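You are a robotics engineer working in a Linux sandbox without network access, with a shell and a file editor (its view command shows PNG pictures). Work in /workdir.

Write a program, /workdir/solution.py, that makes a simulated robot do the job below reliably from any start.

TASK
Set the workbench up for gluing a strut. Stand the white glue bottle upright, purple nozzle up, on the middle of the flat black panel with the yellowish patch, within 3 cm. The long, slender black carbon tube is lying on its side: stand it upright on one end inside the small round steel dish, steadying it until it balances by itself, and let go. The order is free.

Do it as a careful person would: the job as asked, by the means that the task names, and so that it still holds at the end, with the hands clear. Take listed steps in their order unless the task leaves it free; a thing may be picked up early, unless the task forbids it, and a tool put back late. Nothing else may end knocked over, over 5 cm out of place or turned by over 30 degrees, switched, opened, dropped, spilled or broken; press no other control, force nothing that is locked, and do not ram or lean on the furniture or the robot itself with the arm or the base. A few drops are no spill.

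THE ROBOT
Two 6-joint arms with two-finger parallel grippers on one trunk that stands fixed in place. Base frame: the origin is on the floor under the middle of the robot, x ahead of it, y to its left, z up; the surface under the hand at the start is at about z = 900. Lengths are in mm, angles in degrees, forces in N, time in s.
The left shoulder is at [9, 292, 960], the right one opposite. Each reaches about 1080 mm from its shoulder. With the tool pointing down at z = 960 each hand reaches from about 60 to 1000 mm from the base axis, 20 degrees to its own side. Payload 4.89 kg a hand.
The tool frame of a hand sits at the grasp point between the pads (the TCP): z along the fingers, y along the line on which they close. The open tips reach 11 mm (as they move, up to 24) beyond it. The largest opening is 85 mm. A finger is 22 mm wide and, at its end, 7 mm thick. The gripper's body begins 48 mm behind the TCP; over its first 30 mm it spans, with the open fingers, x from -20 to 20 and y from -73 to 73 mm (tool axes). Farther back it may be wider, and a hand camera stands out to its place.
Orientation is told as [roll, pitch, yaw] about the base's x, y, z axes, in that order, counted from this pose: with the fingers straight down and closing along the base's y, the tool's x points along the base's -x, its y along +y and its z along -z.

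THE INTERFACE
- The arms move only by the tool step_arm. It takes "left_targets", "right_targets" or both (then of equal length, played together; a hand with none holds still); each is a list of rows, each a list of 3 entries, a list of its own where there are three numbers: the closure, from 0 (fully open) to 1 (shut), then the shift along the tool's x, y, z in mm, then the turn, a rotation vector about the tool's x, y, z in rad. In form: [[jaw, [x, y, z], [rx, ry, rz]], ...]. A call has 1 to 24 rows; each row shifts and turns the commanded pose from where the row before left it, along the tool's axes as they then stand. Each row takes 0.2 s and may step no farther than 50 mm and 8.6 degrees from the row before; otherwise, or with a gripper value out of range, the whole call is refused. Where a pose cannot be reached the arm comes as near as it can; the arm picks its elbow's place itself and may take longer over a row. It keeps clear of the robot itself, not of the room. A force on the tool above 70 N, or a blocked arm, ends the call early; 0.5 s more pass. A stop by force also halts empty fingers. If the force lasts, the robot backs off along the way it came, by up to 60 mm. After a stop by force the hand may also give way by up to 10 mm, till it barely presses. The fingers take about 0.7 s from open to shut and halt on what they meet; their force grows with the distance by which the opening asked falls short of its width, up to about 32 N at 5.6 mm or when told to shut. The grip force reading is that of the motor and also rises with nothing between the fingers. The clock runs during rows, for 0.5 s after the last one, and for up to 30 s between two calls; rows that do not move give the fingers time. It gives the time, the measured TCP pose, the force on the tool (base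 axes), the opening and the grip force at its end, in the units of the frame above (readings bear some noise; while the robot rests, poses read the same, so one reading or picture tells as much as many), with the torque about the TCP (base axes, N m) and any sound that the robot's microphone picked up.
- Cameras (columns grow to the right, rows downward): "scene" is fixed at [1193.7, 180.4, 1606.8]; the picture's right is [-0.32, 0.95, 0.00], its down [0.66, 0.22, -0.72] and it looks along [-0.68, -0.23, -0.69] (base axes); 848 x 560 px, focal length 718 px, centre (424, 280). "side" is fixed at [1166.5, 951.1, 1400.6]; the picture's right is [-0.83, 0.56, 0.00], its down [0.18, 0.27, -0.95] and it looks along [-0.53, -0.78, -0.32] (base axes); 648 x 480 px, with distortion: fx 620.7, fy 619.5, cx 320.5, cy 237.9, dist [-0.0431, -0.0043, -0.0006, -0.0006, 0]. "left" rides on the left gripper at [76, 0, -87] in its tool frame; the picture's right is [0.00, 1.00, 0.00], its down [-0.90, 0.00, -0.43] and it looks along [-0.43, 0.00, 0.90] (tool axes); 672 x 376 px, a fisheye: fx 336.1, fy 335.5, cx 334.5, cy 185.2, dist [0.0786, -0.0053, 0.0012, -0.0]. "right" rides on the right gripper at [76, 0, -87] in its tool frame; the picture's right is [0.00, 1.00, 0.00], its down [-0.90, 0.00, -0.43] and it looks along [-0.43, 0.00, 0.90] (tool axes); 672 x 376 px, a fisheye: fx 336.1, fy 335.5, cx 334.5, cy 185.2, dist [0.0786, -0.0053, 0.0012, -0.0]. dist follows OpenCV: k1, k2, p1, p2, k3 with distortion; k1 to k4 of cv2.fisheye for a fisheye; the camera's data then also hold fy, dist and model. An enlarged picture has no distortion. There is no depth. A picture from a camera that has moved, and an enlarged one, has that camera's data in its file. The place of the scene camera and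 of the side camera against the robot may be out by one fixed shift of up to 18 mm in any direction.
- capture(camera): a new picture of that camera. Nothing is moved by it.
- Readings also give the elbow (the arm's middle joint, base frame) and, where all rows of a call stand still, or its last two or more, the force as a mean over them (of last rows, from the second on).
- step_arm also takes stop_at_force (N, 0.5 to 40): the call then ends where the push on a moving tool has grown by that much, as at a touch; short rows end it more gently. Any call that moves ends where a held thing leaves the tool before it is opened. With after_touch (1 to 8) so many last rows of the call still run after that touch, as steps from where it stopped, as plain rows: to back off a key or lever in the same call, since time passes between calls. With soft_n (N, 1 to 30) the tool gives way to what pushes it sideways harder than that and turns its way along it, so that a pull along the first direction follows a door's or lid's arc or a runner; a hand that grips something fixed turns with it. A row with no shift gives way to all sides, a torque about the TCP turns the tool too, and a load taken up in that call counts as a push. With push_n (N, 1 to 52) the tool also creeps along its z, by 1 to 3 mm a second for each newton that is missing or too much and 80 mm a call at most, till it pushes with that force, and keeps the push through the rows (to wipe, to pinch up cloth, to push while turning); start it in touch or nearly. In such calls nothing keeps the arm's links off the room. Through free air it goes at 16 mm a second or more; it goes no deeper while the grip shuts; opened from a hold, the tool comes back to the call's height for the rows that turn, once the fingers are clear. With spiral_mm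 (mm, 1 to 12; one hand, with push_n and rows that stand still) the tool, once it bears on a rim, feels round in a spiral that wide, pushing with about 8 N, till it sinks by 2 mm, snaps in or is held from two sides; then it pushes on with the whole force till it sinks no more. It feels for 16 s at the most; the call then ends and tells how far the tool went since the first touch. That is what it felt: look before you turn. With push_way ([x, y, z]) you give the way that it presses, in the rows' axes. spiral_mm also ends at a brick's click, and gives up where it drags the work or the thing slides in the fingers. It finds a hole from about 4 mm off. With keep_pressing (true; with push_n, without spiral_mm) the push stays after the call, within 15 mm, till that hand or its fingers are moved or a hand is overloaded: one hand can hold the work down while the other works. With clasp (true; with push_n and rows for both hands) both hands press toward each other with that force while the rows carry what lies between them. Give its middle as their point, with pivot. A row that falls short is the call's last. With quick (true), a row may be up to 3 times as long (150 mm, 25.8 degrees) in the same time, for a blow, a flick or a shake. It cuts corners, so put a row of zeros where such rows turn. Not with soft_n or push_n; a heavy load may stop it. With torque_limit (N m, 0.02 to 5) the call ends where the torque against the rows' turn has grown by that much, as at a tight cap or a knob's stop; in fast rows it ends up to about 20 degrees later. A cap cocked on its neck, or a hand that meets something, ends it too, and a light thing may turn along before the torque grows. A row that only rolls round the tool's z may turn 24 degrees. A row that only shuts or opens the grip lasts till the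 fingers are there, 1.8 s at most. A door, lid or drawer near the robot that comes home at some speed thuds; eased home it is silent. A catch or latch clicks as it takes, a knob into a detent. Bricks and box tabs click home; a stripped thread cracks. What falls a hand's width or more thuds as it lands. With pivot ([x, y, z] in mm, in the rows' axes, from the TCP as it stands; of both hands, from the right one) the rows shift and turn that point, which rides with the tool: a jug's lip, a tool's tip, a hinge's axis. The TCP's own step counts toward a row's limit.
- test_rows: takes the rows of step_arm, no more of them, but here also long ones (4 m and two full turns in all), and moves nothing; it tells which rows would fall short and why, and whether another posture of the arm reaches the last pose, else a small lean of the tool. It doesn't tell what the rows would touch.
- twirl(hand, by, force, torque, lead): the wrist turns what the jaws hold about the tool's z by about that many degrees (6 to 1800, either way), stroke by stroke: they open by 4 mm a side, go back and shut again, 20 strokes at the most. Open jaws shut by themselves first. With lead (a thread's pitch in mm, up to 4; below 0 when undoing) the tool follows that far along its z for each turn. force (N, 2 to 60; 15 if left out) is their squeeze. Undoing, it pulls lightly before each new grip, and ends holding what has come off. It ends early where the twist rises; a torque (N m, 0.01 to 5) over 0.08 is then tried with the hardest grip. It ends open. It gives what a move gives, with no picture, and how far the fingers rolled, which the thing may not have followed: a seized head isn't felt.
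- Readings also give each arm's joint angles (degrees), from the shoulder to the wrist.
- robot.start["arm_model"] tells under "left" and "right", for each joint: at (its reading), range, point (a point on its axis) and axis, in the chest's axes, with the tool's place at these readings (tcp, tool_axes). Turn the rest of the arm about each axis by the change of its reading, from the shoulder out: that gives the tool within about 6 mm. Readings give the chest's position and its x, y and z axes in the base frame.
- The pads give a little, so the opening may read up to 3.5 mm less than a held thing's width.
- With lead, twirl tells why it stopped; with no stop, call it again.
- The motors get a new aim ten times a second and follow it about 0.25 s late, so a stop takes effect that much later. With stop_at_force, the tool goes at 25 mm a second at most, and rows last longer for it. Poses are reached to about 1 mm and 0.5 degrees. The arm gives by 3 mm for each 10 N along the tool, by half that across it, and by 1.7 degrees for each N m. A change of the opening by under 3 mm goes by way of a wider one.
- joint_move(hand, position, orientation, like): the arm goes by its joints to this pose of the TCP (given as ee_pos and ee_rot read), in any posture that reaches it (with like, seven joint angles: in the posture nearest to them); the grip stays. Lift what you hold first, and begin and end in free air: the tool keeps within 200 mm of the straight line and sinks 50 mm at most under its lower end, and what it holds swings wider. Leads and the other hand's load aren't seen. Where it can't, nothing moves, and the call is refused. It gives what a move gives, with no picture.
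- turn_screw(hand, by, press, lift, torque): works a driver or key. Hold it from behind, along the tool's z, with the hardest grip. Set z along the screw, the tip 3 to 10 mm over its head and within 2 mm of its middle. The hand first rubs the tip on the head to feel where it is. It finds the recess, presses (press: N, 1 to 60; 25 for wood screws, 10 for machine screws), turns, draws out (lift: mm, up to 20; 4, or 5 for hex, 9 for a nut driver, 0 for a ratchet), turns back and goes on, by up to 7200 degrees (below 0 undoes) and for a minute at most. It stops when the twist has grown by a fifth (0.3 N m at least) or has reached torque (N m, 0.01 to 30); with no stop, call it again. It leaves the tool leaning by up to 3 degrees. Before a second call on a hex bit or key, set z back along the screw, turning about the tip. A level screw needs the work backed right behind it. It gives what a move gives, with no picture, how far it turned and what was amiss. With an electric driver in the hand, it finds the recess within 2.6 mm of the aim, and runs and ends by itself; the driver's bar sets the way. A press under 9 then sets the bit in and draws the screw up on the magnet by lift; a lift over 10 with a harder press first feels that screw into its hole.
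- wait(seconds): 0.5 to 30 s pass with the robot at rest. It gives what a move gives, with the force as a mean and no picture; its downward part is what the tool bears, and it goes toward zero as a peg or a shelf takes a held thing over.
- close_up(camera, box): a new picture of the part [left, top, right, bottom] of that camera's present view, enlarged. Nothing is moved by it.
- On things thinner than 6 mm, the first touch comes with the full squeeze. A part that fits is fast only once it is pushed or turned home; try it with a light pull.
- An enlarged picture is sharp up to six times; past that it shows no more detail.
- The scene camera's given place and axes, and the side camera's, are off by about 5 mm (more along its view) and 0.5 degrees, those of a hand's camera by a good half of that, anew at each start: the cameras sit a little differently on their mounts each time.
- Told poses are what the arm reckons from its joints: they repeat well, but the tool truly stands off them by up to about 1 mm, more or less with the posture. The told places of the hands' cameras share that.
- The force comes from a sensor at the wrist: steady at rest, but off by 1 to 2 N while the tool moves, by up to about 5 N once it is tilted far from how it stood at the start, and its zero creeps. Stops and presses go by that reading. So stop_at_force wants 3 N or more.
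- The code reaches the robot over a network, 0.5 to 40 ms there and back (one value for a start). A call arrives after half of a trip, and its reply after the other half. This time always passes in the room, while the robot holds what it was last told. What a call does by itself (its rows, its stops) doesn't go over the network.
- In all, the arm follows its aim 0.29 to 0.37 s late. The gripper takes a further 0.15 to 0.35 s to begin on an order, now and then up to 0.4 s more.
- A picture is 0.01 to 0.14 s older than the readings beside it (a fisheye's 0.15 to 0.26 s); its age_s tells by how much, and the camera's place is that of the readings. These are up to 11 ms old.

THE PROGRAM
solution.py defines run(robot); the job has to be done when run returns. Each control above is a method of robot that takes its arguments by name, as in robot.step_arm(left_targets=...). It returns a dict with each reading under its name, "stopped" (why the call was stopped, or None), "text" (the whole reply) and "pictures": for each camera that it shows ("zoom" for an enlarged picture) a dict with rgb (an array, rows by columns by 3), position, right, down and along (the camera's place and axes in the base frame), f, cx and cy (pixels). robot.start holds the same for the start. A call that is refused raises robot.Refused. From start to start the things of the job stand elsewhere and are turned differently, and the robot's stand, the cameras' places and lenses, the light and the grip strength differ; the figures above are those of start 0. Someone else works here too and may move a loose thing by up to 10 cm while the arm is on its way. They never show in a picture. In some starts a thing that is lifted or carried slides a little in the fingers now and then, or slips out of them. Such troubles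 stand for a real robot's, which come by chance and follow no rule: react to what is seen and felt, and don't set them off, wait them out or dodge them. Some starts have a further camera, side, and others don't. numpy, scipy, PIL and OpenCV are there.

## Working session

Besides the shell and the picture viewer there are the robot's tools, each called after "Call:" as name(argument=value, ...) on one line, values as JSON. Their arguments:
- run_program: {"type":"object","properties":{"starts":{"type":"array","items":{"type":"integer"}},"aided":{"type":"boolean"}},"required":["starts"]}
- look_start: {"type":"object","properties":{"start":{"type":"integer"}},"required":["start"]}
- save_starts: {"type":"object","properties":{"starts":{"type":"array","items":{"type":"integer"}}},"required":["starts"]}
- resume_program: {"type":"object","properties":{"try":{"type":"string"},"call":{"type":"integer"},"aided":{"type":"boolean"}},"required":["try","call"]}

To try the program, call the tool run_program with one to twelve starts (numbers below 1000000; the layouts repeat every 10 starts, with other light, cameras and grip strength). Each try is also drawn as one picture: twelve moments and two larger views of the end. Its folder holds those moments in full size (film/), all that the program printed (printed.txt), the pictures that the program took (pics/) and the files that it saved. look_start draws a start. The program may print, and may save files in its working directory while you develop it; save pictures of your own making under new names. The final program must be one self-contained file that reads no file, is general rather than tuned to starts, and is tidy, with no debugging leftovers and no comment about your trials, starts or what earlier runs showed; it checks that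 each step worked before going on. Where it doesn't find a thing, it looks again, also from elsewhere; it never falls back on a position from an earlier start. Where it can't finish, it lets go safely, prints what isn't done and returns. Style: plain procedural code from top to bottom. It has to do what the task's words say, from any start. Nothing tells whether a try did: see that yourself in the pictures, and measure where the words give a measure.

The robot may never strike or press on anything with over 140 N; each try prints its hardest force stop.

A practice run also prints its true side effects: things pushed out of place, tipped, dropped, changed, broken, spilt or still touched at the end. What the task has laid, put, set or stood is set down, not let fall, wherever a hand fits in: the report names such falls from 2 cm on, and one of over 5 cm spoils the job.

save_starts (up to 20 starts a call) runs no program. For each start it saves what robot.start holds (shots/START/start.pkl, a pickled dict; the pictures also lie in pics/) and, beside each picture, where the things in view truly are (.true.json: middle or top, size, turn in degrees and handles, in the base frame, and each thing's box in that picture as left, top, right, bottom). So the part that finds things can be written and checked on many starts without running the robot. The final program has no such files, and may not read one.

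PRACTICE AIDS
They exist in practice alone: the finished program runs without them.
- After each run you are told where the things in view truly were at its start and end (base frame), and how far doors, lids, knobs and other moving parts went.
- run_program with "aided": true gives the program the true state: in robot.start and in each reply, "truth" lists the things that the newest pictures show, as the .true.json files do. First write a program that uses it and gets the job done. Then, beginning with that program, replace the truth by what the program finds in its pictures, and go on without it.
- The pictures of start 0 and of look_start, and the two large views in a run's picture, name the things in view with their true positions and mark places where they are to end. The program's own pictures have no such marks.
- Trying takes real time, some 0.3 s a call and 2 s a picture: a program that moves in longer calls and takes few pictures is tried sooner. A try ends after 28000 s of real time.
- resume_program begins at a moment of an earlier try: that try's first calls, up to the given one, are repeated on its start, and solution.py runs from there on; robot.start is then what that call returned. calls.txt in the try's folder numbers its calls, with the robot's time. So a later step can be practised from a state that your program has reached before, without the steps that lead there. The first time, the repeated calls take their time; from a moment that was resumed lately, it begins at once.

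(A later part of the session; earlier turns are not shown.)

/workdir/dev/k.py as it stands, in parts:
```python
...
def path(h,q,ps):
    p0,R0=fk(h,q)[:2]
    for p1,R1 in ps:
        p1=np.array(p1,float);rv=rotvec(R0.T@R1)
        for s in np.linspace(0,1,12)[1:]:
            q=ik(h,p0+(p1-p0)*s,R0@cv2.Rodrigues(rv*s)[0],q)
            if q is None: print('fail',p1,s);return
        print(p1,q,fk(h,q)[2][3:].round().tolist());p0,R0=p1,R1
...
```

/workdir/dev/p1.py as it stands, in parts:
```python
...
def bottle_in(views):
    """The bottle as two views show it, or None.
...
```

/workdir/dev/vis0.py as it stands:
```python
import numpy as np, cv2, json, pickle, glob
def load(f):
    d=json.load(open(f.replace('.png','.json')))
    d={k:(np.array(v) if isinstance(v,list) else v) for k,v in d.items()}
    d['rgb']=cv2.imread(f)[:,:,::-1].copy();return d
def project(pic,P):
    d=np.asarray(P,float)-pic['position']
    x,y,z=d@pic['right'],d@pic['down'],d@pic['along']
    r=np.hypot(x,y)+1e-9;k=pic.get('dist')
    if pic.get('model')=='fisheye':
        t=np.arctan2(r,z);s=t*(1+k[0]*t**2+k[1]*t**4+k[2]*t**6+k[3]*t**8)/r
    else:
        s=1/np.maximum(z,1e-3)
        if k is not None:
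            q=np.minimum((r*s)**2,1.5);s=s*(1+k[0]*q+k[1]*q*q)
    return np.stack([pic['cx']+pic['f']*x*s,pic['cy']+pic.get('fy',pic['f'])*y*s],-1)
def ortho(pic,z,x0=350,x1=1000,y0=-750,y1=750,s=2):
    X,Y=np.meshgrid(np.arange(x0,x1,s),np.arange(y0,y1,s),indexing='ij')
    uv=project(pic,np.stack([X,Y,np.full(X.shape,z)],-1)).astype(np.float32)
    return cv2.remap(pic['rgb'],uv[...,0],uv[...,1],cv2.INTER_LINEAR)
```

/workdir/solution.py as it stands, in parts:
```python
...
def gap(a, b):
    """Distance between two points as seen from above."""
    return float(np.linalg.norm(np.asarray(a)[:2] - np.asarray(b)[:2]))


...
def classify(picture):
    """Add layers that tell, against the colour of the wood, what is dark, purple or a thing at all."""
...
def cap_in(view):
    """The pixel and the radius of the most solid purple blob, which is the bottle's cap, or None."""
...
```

Call:
run_program(starts=[310,311,312,313,314,315,316,317,318,319])

```text
start 310: the program ran to its end; ended at 227 s after 158 calls; force stops 0; side effects: none; picture: runs/029_start310/film.png
truly, at the start (base frame, mm): glue bottle middle [619.0, -366.0, 987.0], turned 172.0 degrees; carbon panel middle [700.0, 272.0, 902.0], turned -7.0 degrees; carbon tube middle [603.0, -50.0, 911.0], turned -90.0 degrees; steel dish middle [740.0, -20.0, 921.0], turned -90.0 degrees; short red lead middle [870.0, -253.0, 916.0], turned -90.0 degrees; clamped circuit board middle [870.0, -290.0, 909.0], turned -90.0 degrees; outer jig screw middle [866.0, -136.0, 924.0], turned to 0.0 degrees (shut 0.0, open 612.0); shrink sleeve middle [830.0, -484.0, 904.0], slid to -0.0 (shut -12.0, open 76.0); carbon motor plate middle [870.0, -100.0, 921.0], turned -97.0 degrees; brushless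 motor middle [870.0, 90.0, 923.0], turned -90.0 degrees; spliced lead middle [835.0, -515.0, 904.0], turned -81.0 degrees; assembly jig middle [870.0, -100.0, 910.0], turned -97.0 degrees; near jig screw middle [874.0, -64.0, 924.0], turned to 0.0 degrees (shut 0.0, open 612.0)
truly, at the end (base frame, mm): glue bottle middle [701.0, 276.0, 991.0], turned 98.0 degrees; carbon panel middle [700.0, 272.0, 902.0], turned -7.0 degrees; carbon tube middle [740.0, -19.0, 1107.0], turned -151.0 degrees; steel dish middle [740.0, -20.0, 921.0], turned -90.0 degrees
truly, parts that move: outer jig screw turns from 0 (shut) to 612 (open) degrees: 0 at the start, 0 to 0 on the way, 0 at the end; shrink sleeve slides from -12 (shut) to 76 (open) mm: -0 at the start, -0 to -0 on the way, -0 at the end; near jig screw turns from 0 (shut) to 612 (open) degrees: 0 at the start, 0 to 0 on the way, 0 at the end; hot air switch turns from 0 (shut) to 24 (open) degrees: -0 at the start, -0 to -0 on the way, -0 at the end; wrench jaw slides from -4 (shut) to 16 (open) mm: 0 at the start, 0 to 0 on the way, 0 at the end; wrench thumb screw turns from -315 (shut) to 1440 (open) degrees: 0 at the start, 0 to 0 on the way, 0 at the end
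The glue bottle stands on the panel.
The tube stands in the dish.

start 311: the program ran to its end; ended at 275 s after 199 calls; force stops 0; side effects: none; picture: runs/029_start311/film.png
truly, at the start (base frame, mm): glue bottle middle [625.0, -384.0, 987.0], turned -39.0 degrees; carbon panel middle [638.0, 274.0, 902.0], turned 38.0 degrees; carbon tube middle [603.0, -100.0, 911.0], turned -90.0 degrees; steel dish middle [740.0, -70.0, 921.0], turned -90.0 degrees; shrink sleeve middle [830.0, -534.0, 904.0], slid to -0.0 (shut -12.0, open 76.0); clamped circuit board middle [870.0, -340.0, 909.0], turned -90.0 degrees; short red lead middle [870.0, -303.0, 916.0], turned -90.0 degrees; spliced lead middle [835.0, -565.0, 904.0], turned -81.0 degrees; outer jig screw middle [866.0, -186.0, 924.0], turned to 0.0 degrees (shut 0.0, open 612.0); carbon motor plate middle [870.0, -150.0, 921.0], turned -97.0 degrees
truly, at the end (base frame, mm): glue bottle middle [630.0, 274.0, 991.0], turned -90.0 degrees; carbon panel middle [638.0, 274.0, 902.0], turned 38.0 degrees; carbon tube middle [738.0, -67.0, 1107.0], turned -144.0 degrees; steel dish middle [740.0, -70.0, 921.0], turned -90.0 degrees
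truly, parts that move: shrink sleeve slides from -12 (shut) to 76 (open) mm: -0 at the start, -0 to -0 on the way, -0 at the end; outer jig screw turns from 0 (shut) to 612 (open) degrees: 0 at the start, 0 to 0 on the way, 0 at the end; near jig screw turns from 0 (shut) to 612 (open) degrees: 0 at the start, 0 to 0 on the way, 0 at the end
The glue bottle stands on the panel.
The tube stands in the dish.

start 312: the program ran to its end; ended at 212 s after 150 calls; force stops 0; side effects: none; picture: runs/029_start312/film.png
truly, at the start (base frame, mm): glue bottle middle [730.0, -147.0, 987.0], turned -136.0 degrees; carbon panel middle [742.0, 425.0, 902.0], turned -108.0 degrees; carbon tube middle [653.0, -50.0, 911.0], turned -90.0 degrees; steel dish middle [790.0, -20.0, 921.0], turned -90.0 degrees
truly, at the end (base frame, mm): glue bottle middle [739.0, 421.0, 991.0], turned -90.0 degrees; carbon panel middle [742.0, 425.0, 902.0], turned -107.0 degrees; carbon tube middle [788.0, -20.0, 1107.0], turned -142.0 degrees; steel dish middle [790.0, -20.0, 921.0], turned -90.0 degrees
truly, parts that move: outer jig screw turns from 0 (shut) to 612 (open) degrees: 0 at the start, 0 to 0 on the way, 0 at the end; near jig screw turns from 0 (shut) to 612 (open) degrees: 0 at the start, 0 to 0 on the way, 0 at the end; shrink sleeve slides from -12 (shut) to 76 (open) mm: -0 at the start, -0 to -0 on the way, -0 at the end; wrench thumb screw turns from -315 (shut) to 1440 (open) degrees: 0 at the start, 0 to 0 on the way, 0 at the end; wrench jaw slides from -4 (shut) to 16 (open) mm: 0 at the start, 0 to 0 on the way, 0 at the end
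The glue bottle stands on the panel.
The tube stands in the dish.

start 313: the program ran to its end; ended at 227 s after 160 calls; force stops 0; side effects: none; picture: runs/029_start313/film.png
truly, at the start (base frame, mm): glue bottle middle [710.0, -283.0, 987.0], turned -108.0 degrees; carbon panel middle [639.0, 349.0, 902.0], turned -76.0 degrees; carbon tube middle [553.0, -50.0, 911.0], turned -90.0 degrees; steel dish middle [690.0, -20.0, 921.0], turned -90.0 degrees; outer jig screw middle [816.0, -136.0, 924.0], turned to 0.0 degrees (shut 0.0, open 612.0); short red lead middle [820.0, -253.0, 916.0], turned -90.0 degrees; clamped circuit board middle [820.0, -290.0, 909.0], turned -90.0 degrees; carbon motor plate middle [820.0, -100.0, 921.0], turned -97.0 degrees; assembly jig middle [820.0, -100.0, 910.0], turned -97.0 degrees; near jig screw middle [824.0, -64.0, 924.0], turned to 0.0 degrees (shut 0.0, open 612.0)
truly, at the end (base frame, mm): glue bottle middle [633.0, 345.0, 991.0], turned -86.0 degrees; carbon panel middle [639.0, 349.0, 902.0], turned -76.0 degrees; carbon tube middle [687.0, -19.0, 1107.0], turned 179.0 degrees; steel dish middle [690.0, -20.0, 921.0], turned -90.0 degrees
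truly, parts that move: outer jig screw turns from 0 (shut) to 612 (open) degrees: 0 at the start, 0 to 0 on the way, 0 at the end; near jig screw turns from 0 (shut) to 612 (open) degrees: 0 at the start, 0 to 0 on the way, 0 at the end; shrink sleeve slides from -12 (shut) to 76 (open) mm: -0 at the start, -0 to -0 on the way, -0 at the end; hot air switch turns from 0 (shut) to 24 (open) degrees: -0 at the start, -0 to -0 on the way, -0 at the end; wrench thumb screw turns from -315 (shut) to 1440 (open) degrees: 0 at the start, 0 to 0 on the way, 0 at the end; wrench jaw slides from -4 (shut) to 16 (open) mm: 0 at the start, 0 to 0 on the way, 0 at the end
The glue bottle stands on the panel.
The tube stands in the dish.

start 314: the program ran to its end; ended at 213 s after 150 calls; force stops 0; side effects: none; picture: runs/029_start314/film.png
truly, at the start (base frame, mm): glue bottle middle [669.0, -188.0, 987.0], turned 12.0 degrees; carbon panel middle [610.0, 313.0, 902.0], turned 1.0 degrees; carbon tube middle [553.0, -100.0, 911.0], turned -90.0 degrees; steel dish middle [690.0, -70.0, 921.0], turned -90.0 degrees; carbon motor plate middle [820.0, -150.0, 921.0], turned -97.0 degrees; short red lead middle [820.0, -303.0, 916.0], turned -90.0 degrees; assembly jig middle [820.0, -150.0, 910.0], turned -97.0 degrees; near jig screw middle [824.0, -114.0, 924.0], turned to 0.0 degrees (shut 0.0, open 612.0); clamped circuit board middle [820.0, -340.0, 909.0], turned -90.0 degrees
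truly, at the end (base frame, mm): glue bottle middle [608.0, 305.0, 991.0], turned 90.0 degrees; carbon panel middle [610.0, 313.0, 902.0], turned 1.0 degrees; carbon tube middle [691.0, -71.0, 1107.0], turned -168.0 degrees; steel dish middle [690.0, -70.0, 921.0], turned -90.0 degrees
truly, parts that move: near jig screw turns from 0 (shut) to 612 (open) degrees: 0 at the start, 0 to 0 on the way, 0 at the end; shrink sleeve slides from -12 (shut) to 76 (open) mm: -0 at the start, -0 to -0 on the way, -0 at the end; outer jig screw turns from 0 (shut) to 612 (open) degrees: 0 at the start, 0 to 0 on the way, 0 at the end; wrench thumb screw turns from -315 (shut) to 1440 (open) degrees: 0 at the start, 0 to 0 on the way, 0 at the end; wrench jaw slides from -4 (shut) to 16 (open) mm: 0 at the start, 0 to 0 on the way, 0 at the end
The glue bottle stands on the panel.
The tube stands in the dish.

start 315: the program ran to its end; ended at 233 s after 171 calls; force stops 0; side effects: none; picture: runs/029_start315/film.png
truly, at the start (base frame, mm): glue bottle middle [777.0, -478.0, 987.0], turned -148.0 degrees; carbon panel middle [646.0, 339.0, 902.0], turned -166.0 degrees; carbon tube middle [653.0, -50.0, 911.0], turned -90.0 degrees; steel dish middle [790.0, -20.0, 921.0], turned -90.0 degrees
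truly, at the end (base frame, mm): glue bottle middle [641.0, 338.0, 991.0], turned -88.0 degrees; carbon panel middle [646.0, 339.0, 902.0], turned -166.0 degrees; carbon tube middle [787.0, -18.0, 1107.0], turned -161.0 degrees; steel dish middle [790.0, -20.0, 921.0], turned -90.0 degrees
truly, parts that move: shrink sleeve slides from -12 (shut) to 76 (open) mm: -0 at the start, -0 to -0 on the way, -0 at the end; hot air switch turns from 0 (shut) to 24 (open) degrees: -0 at the start, -0 to -0 on the way, -0 at the end; bench scale tare button slides from 0 (shut) to 2 (open) mm: -0 at the start, -0 to -0 on the way, -0 at the end; outer jig screw turns from 0 (shut) to 612 (open) degrees: 0 at the start, 0 to 0 on the way, 0 at the end; near jig screw turns from 0 (shut) to 612 (open) degrees: 0 at the start, 0 to 0 on the way, 0 at the end
The glue bottle stands on the panel.
The tube stands in the dish.

start 316: the program ran to its end; ended at 230 s after 165 calls; force stops 0; side effects: none; picture: runs/029_start316/film.png
truly, at the start (base frame, mm): glue bottle middle [611.0, -424.0, 987.0], turned -22.0 degrees; carbon panel middle [638.0, 208.0, 902.0], turned 15.0 degrees; carbon tube middle [653.0, -100.0, 911.0], turned -90.0 degrees; steel dish middle [790.0, -70.0, 921.0], turned -90.0 degrees
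truly, at the end (base frame, mm): glue bottle middle [635.0, 209.0, 991.0], turned -89.0 degrees; carbon panel middle [638.0, 208.0, 902.0], turned 15.0 degrees; carbon tube middle [787.0, -65.0, 1107.0], turned -140.0 degrees; steel dish middle [790.0, -70.0, 921.0], turned -90.0 degrees
truly, parts that move: shrink sleeve slides from -12 (shut) to 76 (open) mm: -0 at the start, -0 to -0 on the way, -0 at the end; outer jig screw turns from 0 (shut) to 612 (open) degrees: 0 at the start, 0 to 0 on the way, 0 at the end; hot air switch turns from 0 (shut) to 24 (open) degrees: -0 at the start, -0 to -0 on the way, -0 at the end; near jig screw turns from 0 (shut) to 612 (open) degrees: 0 at the start, 0 to 0 on the way, 0 at the end
The glue bottle stands on the panel.
The tube stands in the dish.

start 317: the program ran to its end; ended at 281 s after 209 calls; force stops 0; side effects: none; picture: runs/029_start317/film.png
truly, at the start (base frame, mm): glue bottle middle [541.0, -212.0, 987.0], turned 68.0 degrees; carbon panel middle [626.0, 300.0, 902.0], turned 164.0 degrees; carbon tube middle [603.0, -50.0, 911.0], turned -90.0 degrees; steel dish middle [740.0, -20.0, 921.0], turned -90.0 degrees
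truly, at the end (base frame, mm): glue bottle middle [625.0, 301.0, 991.0], turned 89.0 degrees; carbon panel middle [626.0, 300.0, 902.0], turned 164.0 degrees; carbon tube middle [736.0, -20.0, 1107.0], turned -169.0 degrees; steel dish middle [740.0, -20.0, 921.0], turned -90.0 degrees
truly, parts that move: outer jig screw turns from 0 (shut) to 612 (open) degrees: 0 at the start, 0 to 0 on the way, 0 at the end; near jig screw turns from 0 (shut) to 612 (open) degrees: 0 at the start, 0 to 0 on the way, 0 at the end; shrink sleeve slides from -12 (shut) to 76 (open) mm: -0 at the start, -0 to -0 on the way, -0 at the end
The glue bottle stands on the panel.
The tube stands in the dish.

start 318: the program ran to its end; ended at 231 s after 173 calls; force stops 0; side effects: none; picture: runs/029_start318/film.png
truly, at the start (base frame, mm): glue bottle middle [698.0, -476.0, 987.0], turned -53.0 degrees; carbon panel middle [654.0, 410.0, 902.0], turned 140.0 degrees; carbon tube middle [603.0, -50.0, 911.0], turned -90.0 degrees; steel dish middle [740.0, -20.0, 921.0], turned -90.0 degrees
truly, at the end (base frame, mm): glue bottle middle [653.0, 410.0, 991.0], turned -92.0 degrees; carbon panel middle [654.0, 410.0, 902.0], turned 140.0 degrees; carbon tube middle [737.0, -20.0, 1107.0], turned -172.0 degrees; steel dish middle [740.0, -20.0, 921.0], turned -90.0 degrees
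truly, parts that move: shrink sleeve slides from -12 (shut) to 76 (open) mm: -0 at the start, -0 to -0 on the way, -0 at the end; hot air switch turns from 0 (shut) to 24 (open) degrees: -0 at the start, -0 to -0 on the way, -0 at the end; outer jig screw turns from 0 (shut) to 612 (open) degrees: 0 at the start, 0 to 0 on the way, 0 at the end; near jig screw turns from 0 (shut) to 612 (open) degrees: 0 at the start, 0 to 0 on the way, 0 at the end; wrench thumb screw turns from -315 (shut) to 1440 (open) degrees: 0 at the start, 0 to 0 on the way, 0 at the end; wrench jaw slides from -4 (shut) to 16 (open) mm: 0 at the start, 0 to 0 on the way, 0 at the end
The glue bottle stands on the panel.
The tube stands in the dish.

start 319: the program ran to its end; ended at 301 s after 215 calls; force stops 0; side effects: none; picture: runs/029_start319/film.png
truly, at the start (base frame, mm): glue bottle middle [710.0, -454.0, 987.0], turned 50.0 degrees; carbon panel middle [655.0, 445.0, 902.0], turned 119.0 degrees; carbon tube middle [603.0, 0.0, 911.0], turned -90.0 degrees; steel dish middle [740.0, 30.0, 921.0], turned -90.0 degrees; short red lead middle [870.0, -203.0, 916.0], turned -90.0 degrees; clamped circuit board middle [870.0, -240.0, 909.0], turned -90.0 degrees
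truly, at the end (base frame, mm): glue bottle middle [656.0, 443.0, 991.0], turned 96.0 degrees; carbon panel middle [655.0, 445.0, 902.0], turned 119.0 degrees; carbon tube middle [737.0, 29.0, 1107.0], turned -174.0 degrees; steel dish middle [740.0, 30.0, 921.0], turned -90.0 degrees
truly, parts that move: shrink sleeve slides from -12 (shut) to 76 (open) mm: -0 at the start, -0 to -0 on the way, -0 at the end; bench scale tare button slides from 0 (shut) to 2 (open) mm: -0 at the start, -0 to -0 on the way, -0 at the end; throttle dial turns from 0 (shut) to 270 (open) degrees: 0 at the start, 0 to 0 on the way, 0 at the end; hot air switch turns from 0 (shut) to 24 (open) degrees: -0 at the start, -0 to -0 on the way, -0 at the end; outer jig screw turns from 0 (shut) to 612 (open) degrees: 0 at the start, 0 to 0 on the way, 0 at the end; near jig screw turns from 0 (shut) to 612 (open) degrees: 0 at the start, 0 to 0 on the way, 0 at the end; wrench thumb screw turns from -315 (shut) to 1440 (open) degrees: 0 at the start, 0 to 0 on the way, 0 at the end; wrench jaw slides from -4 (shut) to 16 (open) mm: 0 at the start, 0 to 0 on the way, 0 at the end
The glue bottle stands on the panel.
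The tube stands in the dish.
```

```bash
cd /workdir && python3 - <<'EOF'
import sys,glob,json,numpy as np,warnings
warnings.simplefilter('ignore')
sys.path.insert(0,'dev');sys.path.insert(0,'.')
from vis0 import load
import solution as S
end={310:((701,276),(700,272),(740,-19),(740,-20)),311:((630,274),(638,274),(738,-67),(740,-70)),312:((739,421),(742,425),(788,-20),(790,-20)),313:((633,345),(639,349),(687,-19),(690,-20)),314:((608,305),(610,313),(691,-71),(690,-70)),315:((641,338),(646,339),(787,-18),(790,-20)),316:((635,209),(638,208),(787,-65),(790,-70)),317:((625,301),(626,300),(736,-20),(740,-20)),318:((653,410),(654,410),(737,-20),(740,-20)),319:((656,443),(655,445),(737,29),(740,30))}
for s,(b,p,t,d) in end.items():
    seqs=[];cur=None
    for f in sorted(glob.glob(f'runs/029_start{s}/pics/*_left.png')+glob.glob(f'runs/029_start{s}/pics/*_right.png')):
        v=load(f);z=v['position'][2]
        if abs(z-(S.HOVER+87))<4 and v['along'][2]<-0.85: cur=[];seqs.append(cur)
        elif 1125<z<1205 and cur is not None and v['along'][2]<-0.85:
            c=S.cap_in(S.classify(v));cur.append((z,None if c is None else c[0]))
    out=[]
    for q in seqs:
        if not q: out.append('-');continue
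        m=max(999 if c is None else np.linalg.norm(c-q[0][1]) for z,c in q)
        out.append(f'{len(q)}pics/{m:.0f}px'+('/high' if max(z for z,c in q)>1180 else ''))
    print(s,'bottle %.1f tube %.1f'%(S.gap(b,p),S.gap(t,d)),out)
EOF
rm -rf __pycache__
```

```text
310 bottle 4.1 tube 1.0 ['17pics/1px', '10pics/999px']
311 bottle 8.0 tube 3.6 ['2pics/0px', '2pics/23px', '18pics/1px', '10pics/999px']
312 bottle 5.0 tube 2.0 ['9pics/2px', '16pics/999px']
313 bottle 7.2 tube 3.2 ['17pics/1px', '11pics/999px']
314 bottle 8.2 tube 1.4 ['15pics/1px', '9pics/999px']
315 bottle 5.1 tube 3.6 ['20pics/4px', '13pics/999px']
316 bottle 3.2 tube 5.8 ['18pics/1px', '12pics/999px']
317 bottle 1.4 tube 4.0 ['21pics/1px', '11pics/1px', '5pics/999px']
318 bottle 1.0 tube 3.0 ['21pics/1px', '14pics/999px']
319 bottle 2.2 tube 3.2 ['12pics/5px', '2pics/30px', '11pics/1px', '15pics/999px']
```

View /workdir/runs/029_start317/film.png

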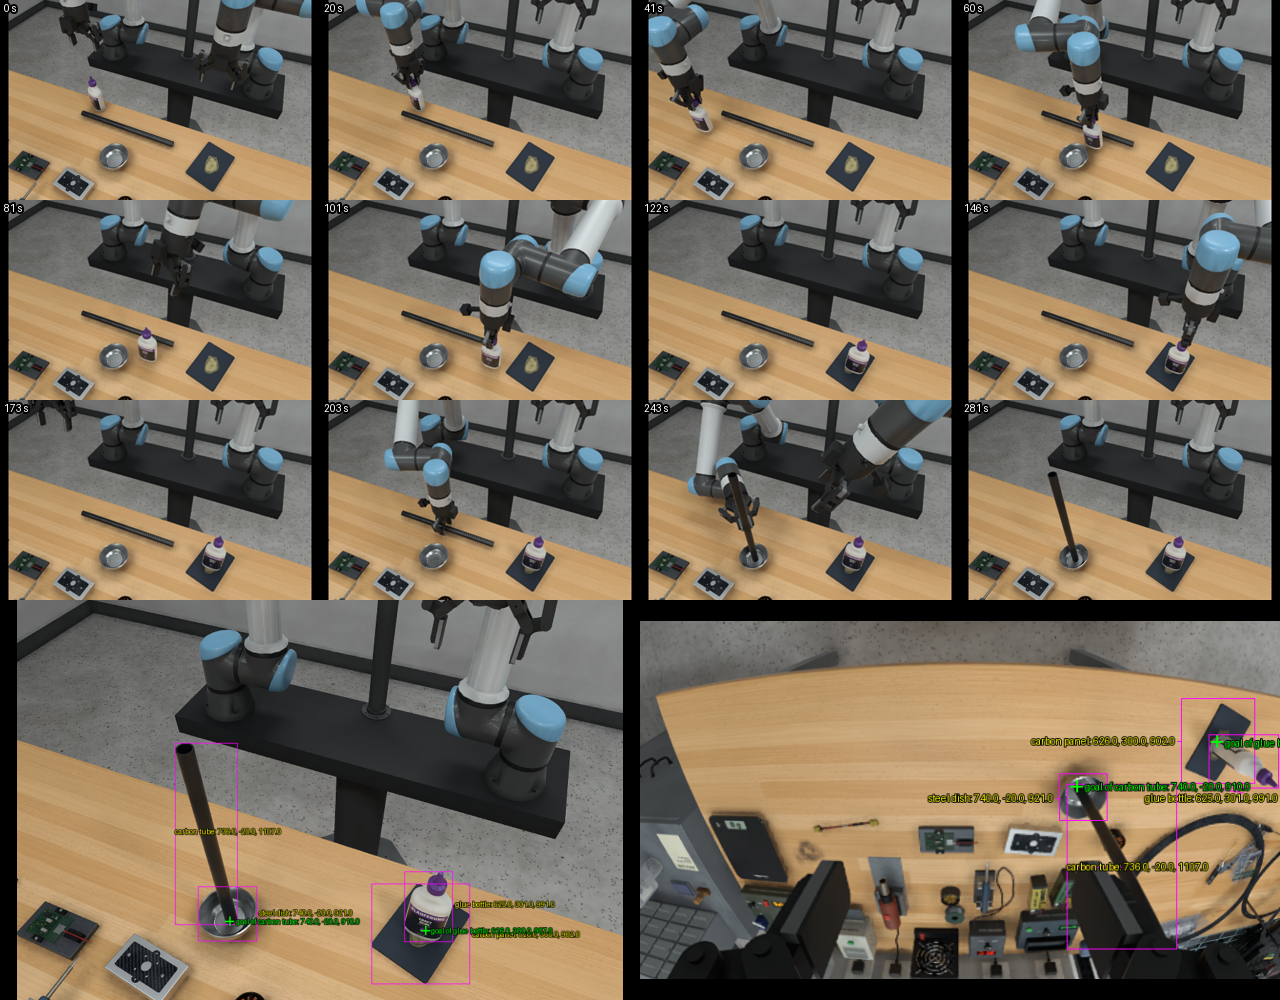

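```bash
cd /workdir && python3 -B - <<'EOF'
import sys,glob,json,os,numpy as np,warnings
warnings.simplefilter('ignore')
sys.path.insert(0,'dev');sys.path.insert(0,'.')
from vis0 import load
import solution as S
for s in range(310,320):
    seqs=[];cur=None
    for f in sorted(glob.glob(f'runs/029_start{s}/pics/*_left.png')+glob.glob(f'runs/029_start{s}/pics/*_right.png')):
        v=load(f);z=v['position'][2];n=os.path.basename(f)[:-4]
        if abs(z-(S.HOVER+87))<4 and v['along'][2]<-0.85: cur=[];seqs.append(cur)
        elif 1125<z<1205 and cur is not None and v['along'][2]<-0.85:
            c=S.cap_in(S.classify(v));cur.append((n,z,None if c is None else c[0]))
        elif cur and 1240<z<1400: cur=None
    print(s,[f'{q[0][0]}..{q[-1][0]} {len(q)}pics/{max(999 if c is None else np.linalg.norm(c-q[0][2]) for n,z,c in q):.0f}px' for q in seqs if q])
EOF
sed -n 10,30p runs/029_start311/calls.txt | tr '\n' ';'; echo; python3 -B - <<'EOF'
import sys,glob,os,numpy as np,warnings
warnings.simplefilter('ignore')
sys.path.insert(0,'/workdir/dev');sys.path.insert(0,'/workdir')
from vis0 import load
import solution as S
for s in (311,317,319):
    prev=None;out=[]
    for f in sorted(glob.glob(f'/workdir/runs/029_start{s}/pics/*_left.png')+glob.glob(f'/workdir/runs/029_start{s}/pics/*_right.png')):
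        v=load(f)
        if abs(v['position'][2]-1302)<4:
            if prev is None: prev=S.classify(v)
            else:
                b=S.bottle_in([prev,S.classify(v)]);prev=None
                if b: out.append((b['cap'][:2].round().tolist(),bool(b['upright'])))
    print(s,out)
EOF
cat dev/p1.py dev/p2.py | cmp - solution.py && md5sum solution.py
```

```text
310 ['017_right..066_right 17pics/1px', '088_left..112_left 9pics/6px']
311 ['017_right..019_right 2pics/0px', '042_right..044_right 2pics/23px', '066_right..117_right 18pics/1px', '138_left..159_left 9pics/1px']
312 ['017_right..042_right 9pics/2px', '065_left..103_left 15pics/1px']
313 ['017_right..067_right 17pics/1px', '090_left..114_left 10pics/1px']
314 ['017_right..063_right 15pics/1px', '085_left..103_left 8pics/1px']
315 ['017_right..071_right 20pics/4px', '093_left..125_left 12pics/1px']
316 ['017_right..067_right 18pics/1px', '090_left..119_left 11pics/4px']
317 ['017_right..074_right 21pics/1px', '096_left..124_left 11pics/1px', '156_left..163_left 4pics/0px']
318 ['017_right..075_right 21pics/1px', '097_left..129_left 13pics/1px']
319 ['017_right..044_right 12pics/5px', '068_right..070_right 2pics/30px', '092_right..123_right 11pics/1px', '144_left..179_left 14pics/3px']
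10 12.7 s capture;11 14.1 s step_arm;12 16.9 s step_arm;13 18.5 s step_arm;14 18.5 s capture;15 20.2 s step_arm;16 20.2 s capture;17 23.4 s step_arm;18 24.5 s step_arm;19 25.6 s step_arm;20 27.0 s step_arm;21 28.6 s step_arm;22 31.4 s step_arm;23 31.4 s capture;24 31.4 s capture;25 34.2 s step_arm;26 34.2 s capture;27 37.0 s step_arm;28 37.0 s capture;29 42.4 s step_arm;30 42.4 s capture;
311 [([623.0, -385.0], True), ([622.0, -385.0], True), ([632.0, -381.0], True), ([683.0, 79.0], True), ([628.0, 273.0], True)]
317 [([544.0, -212.0], True), ([676.0, 81.0], True), ([634.0, 314.0], True), ([625.0, 302.0], True)]
319 [([708.0, -454.0], True), ([698.0, -158.0], True), ([697.0, -158.0], True), ([663.0, 100.0], True), ([657.0, 446.0], True)]
a35dd4bcd7d0f9a3c5ac2e22a0c2c76b  solution.py
```

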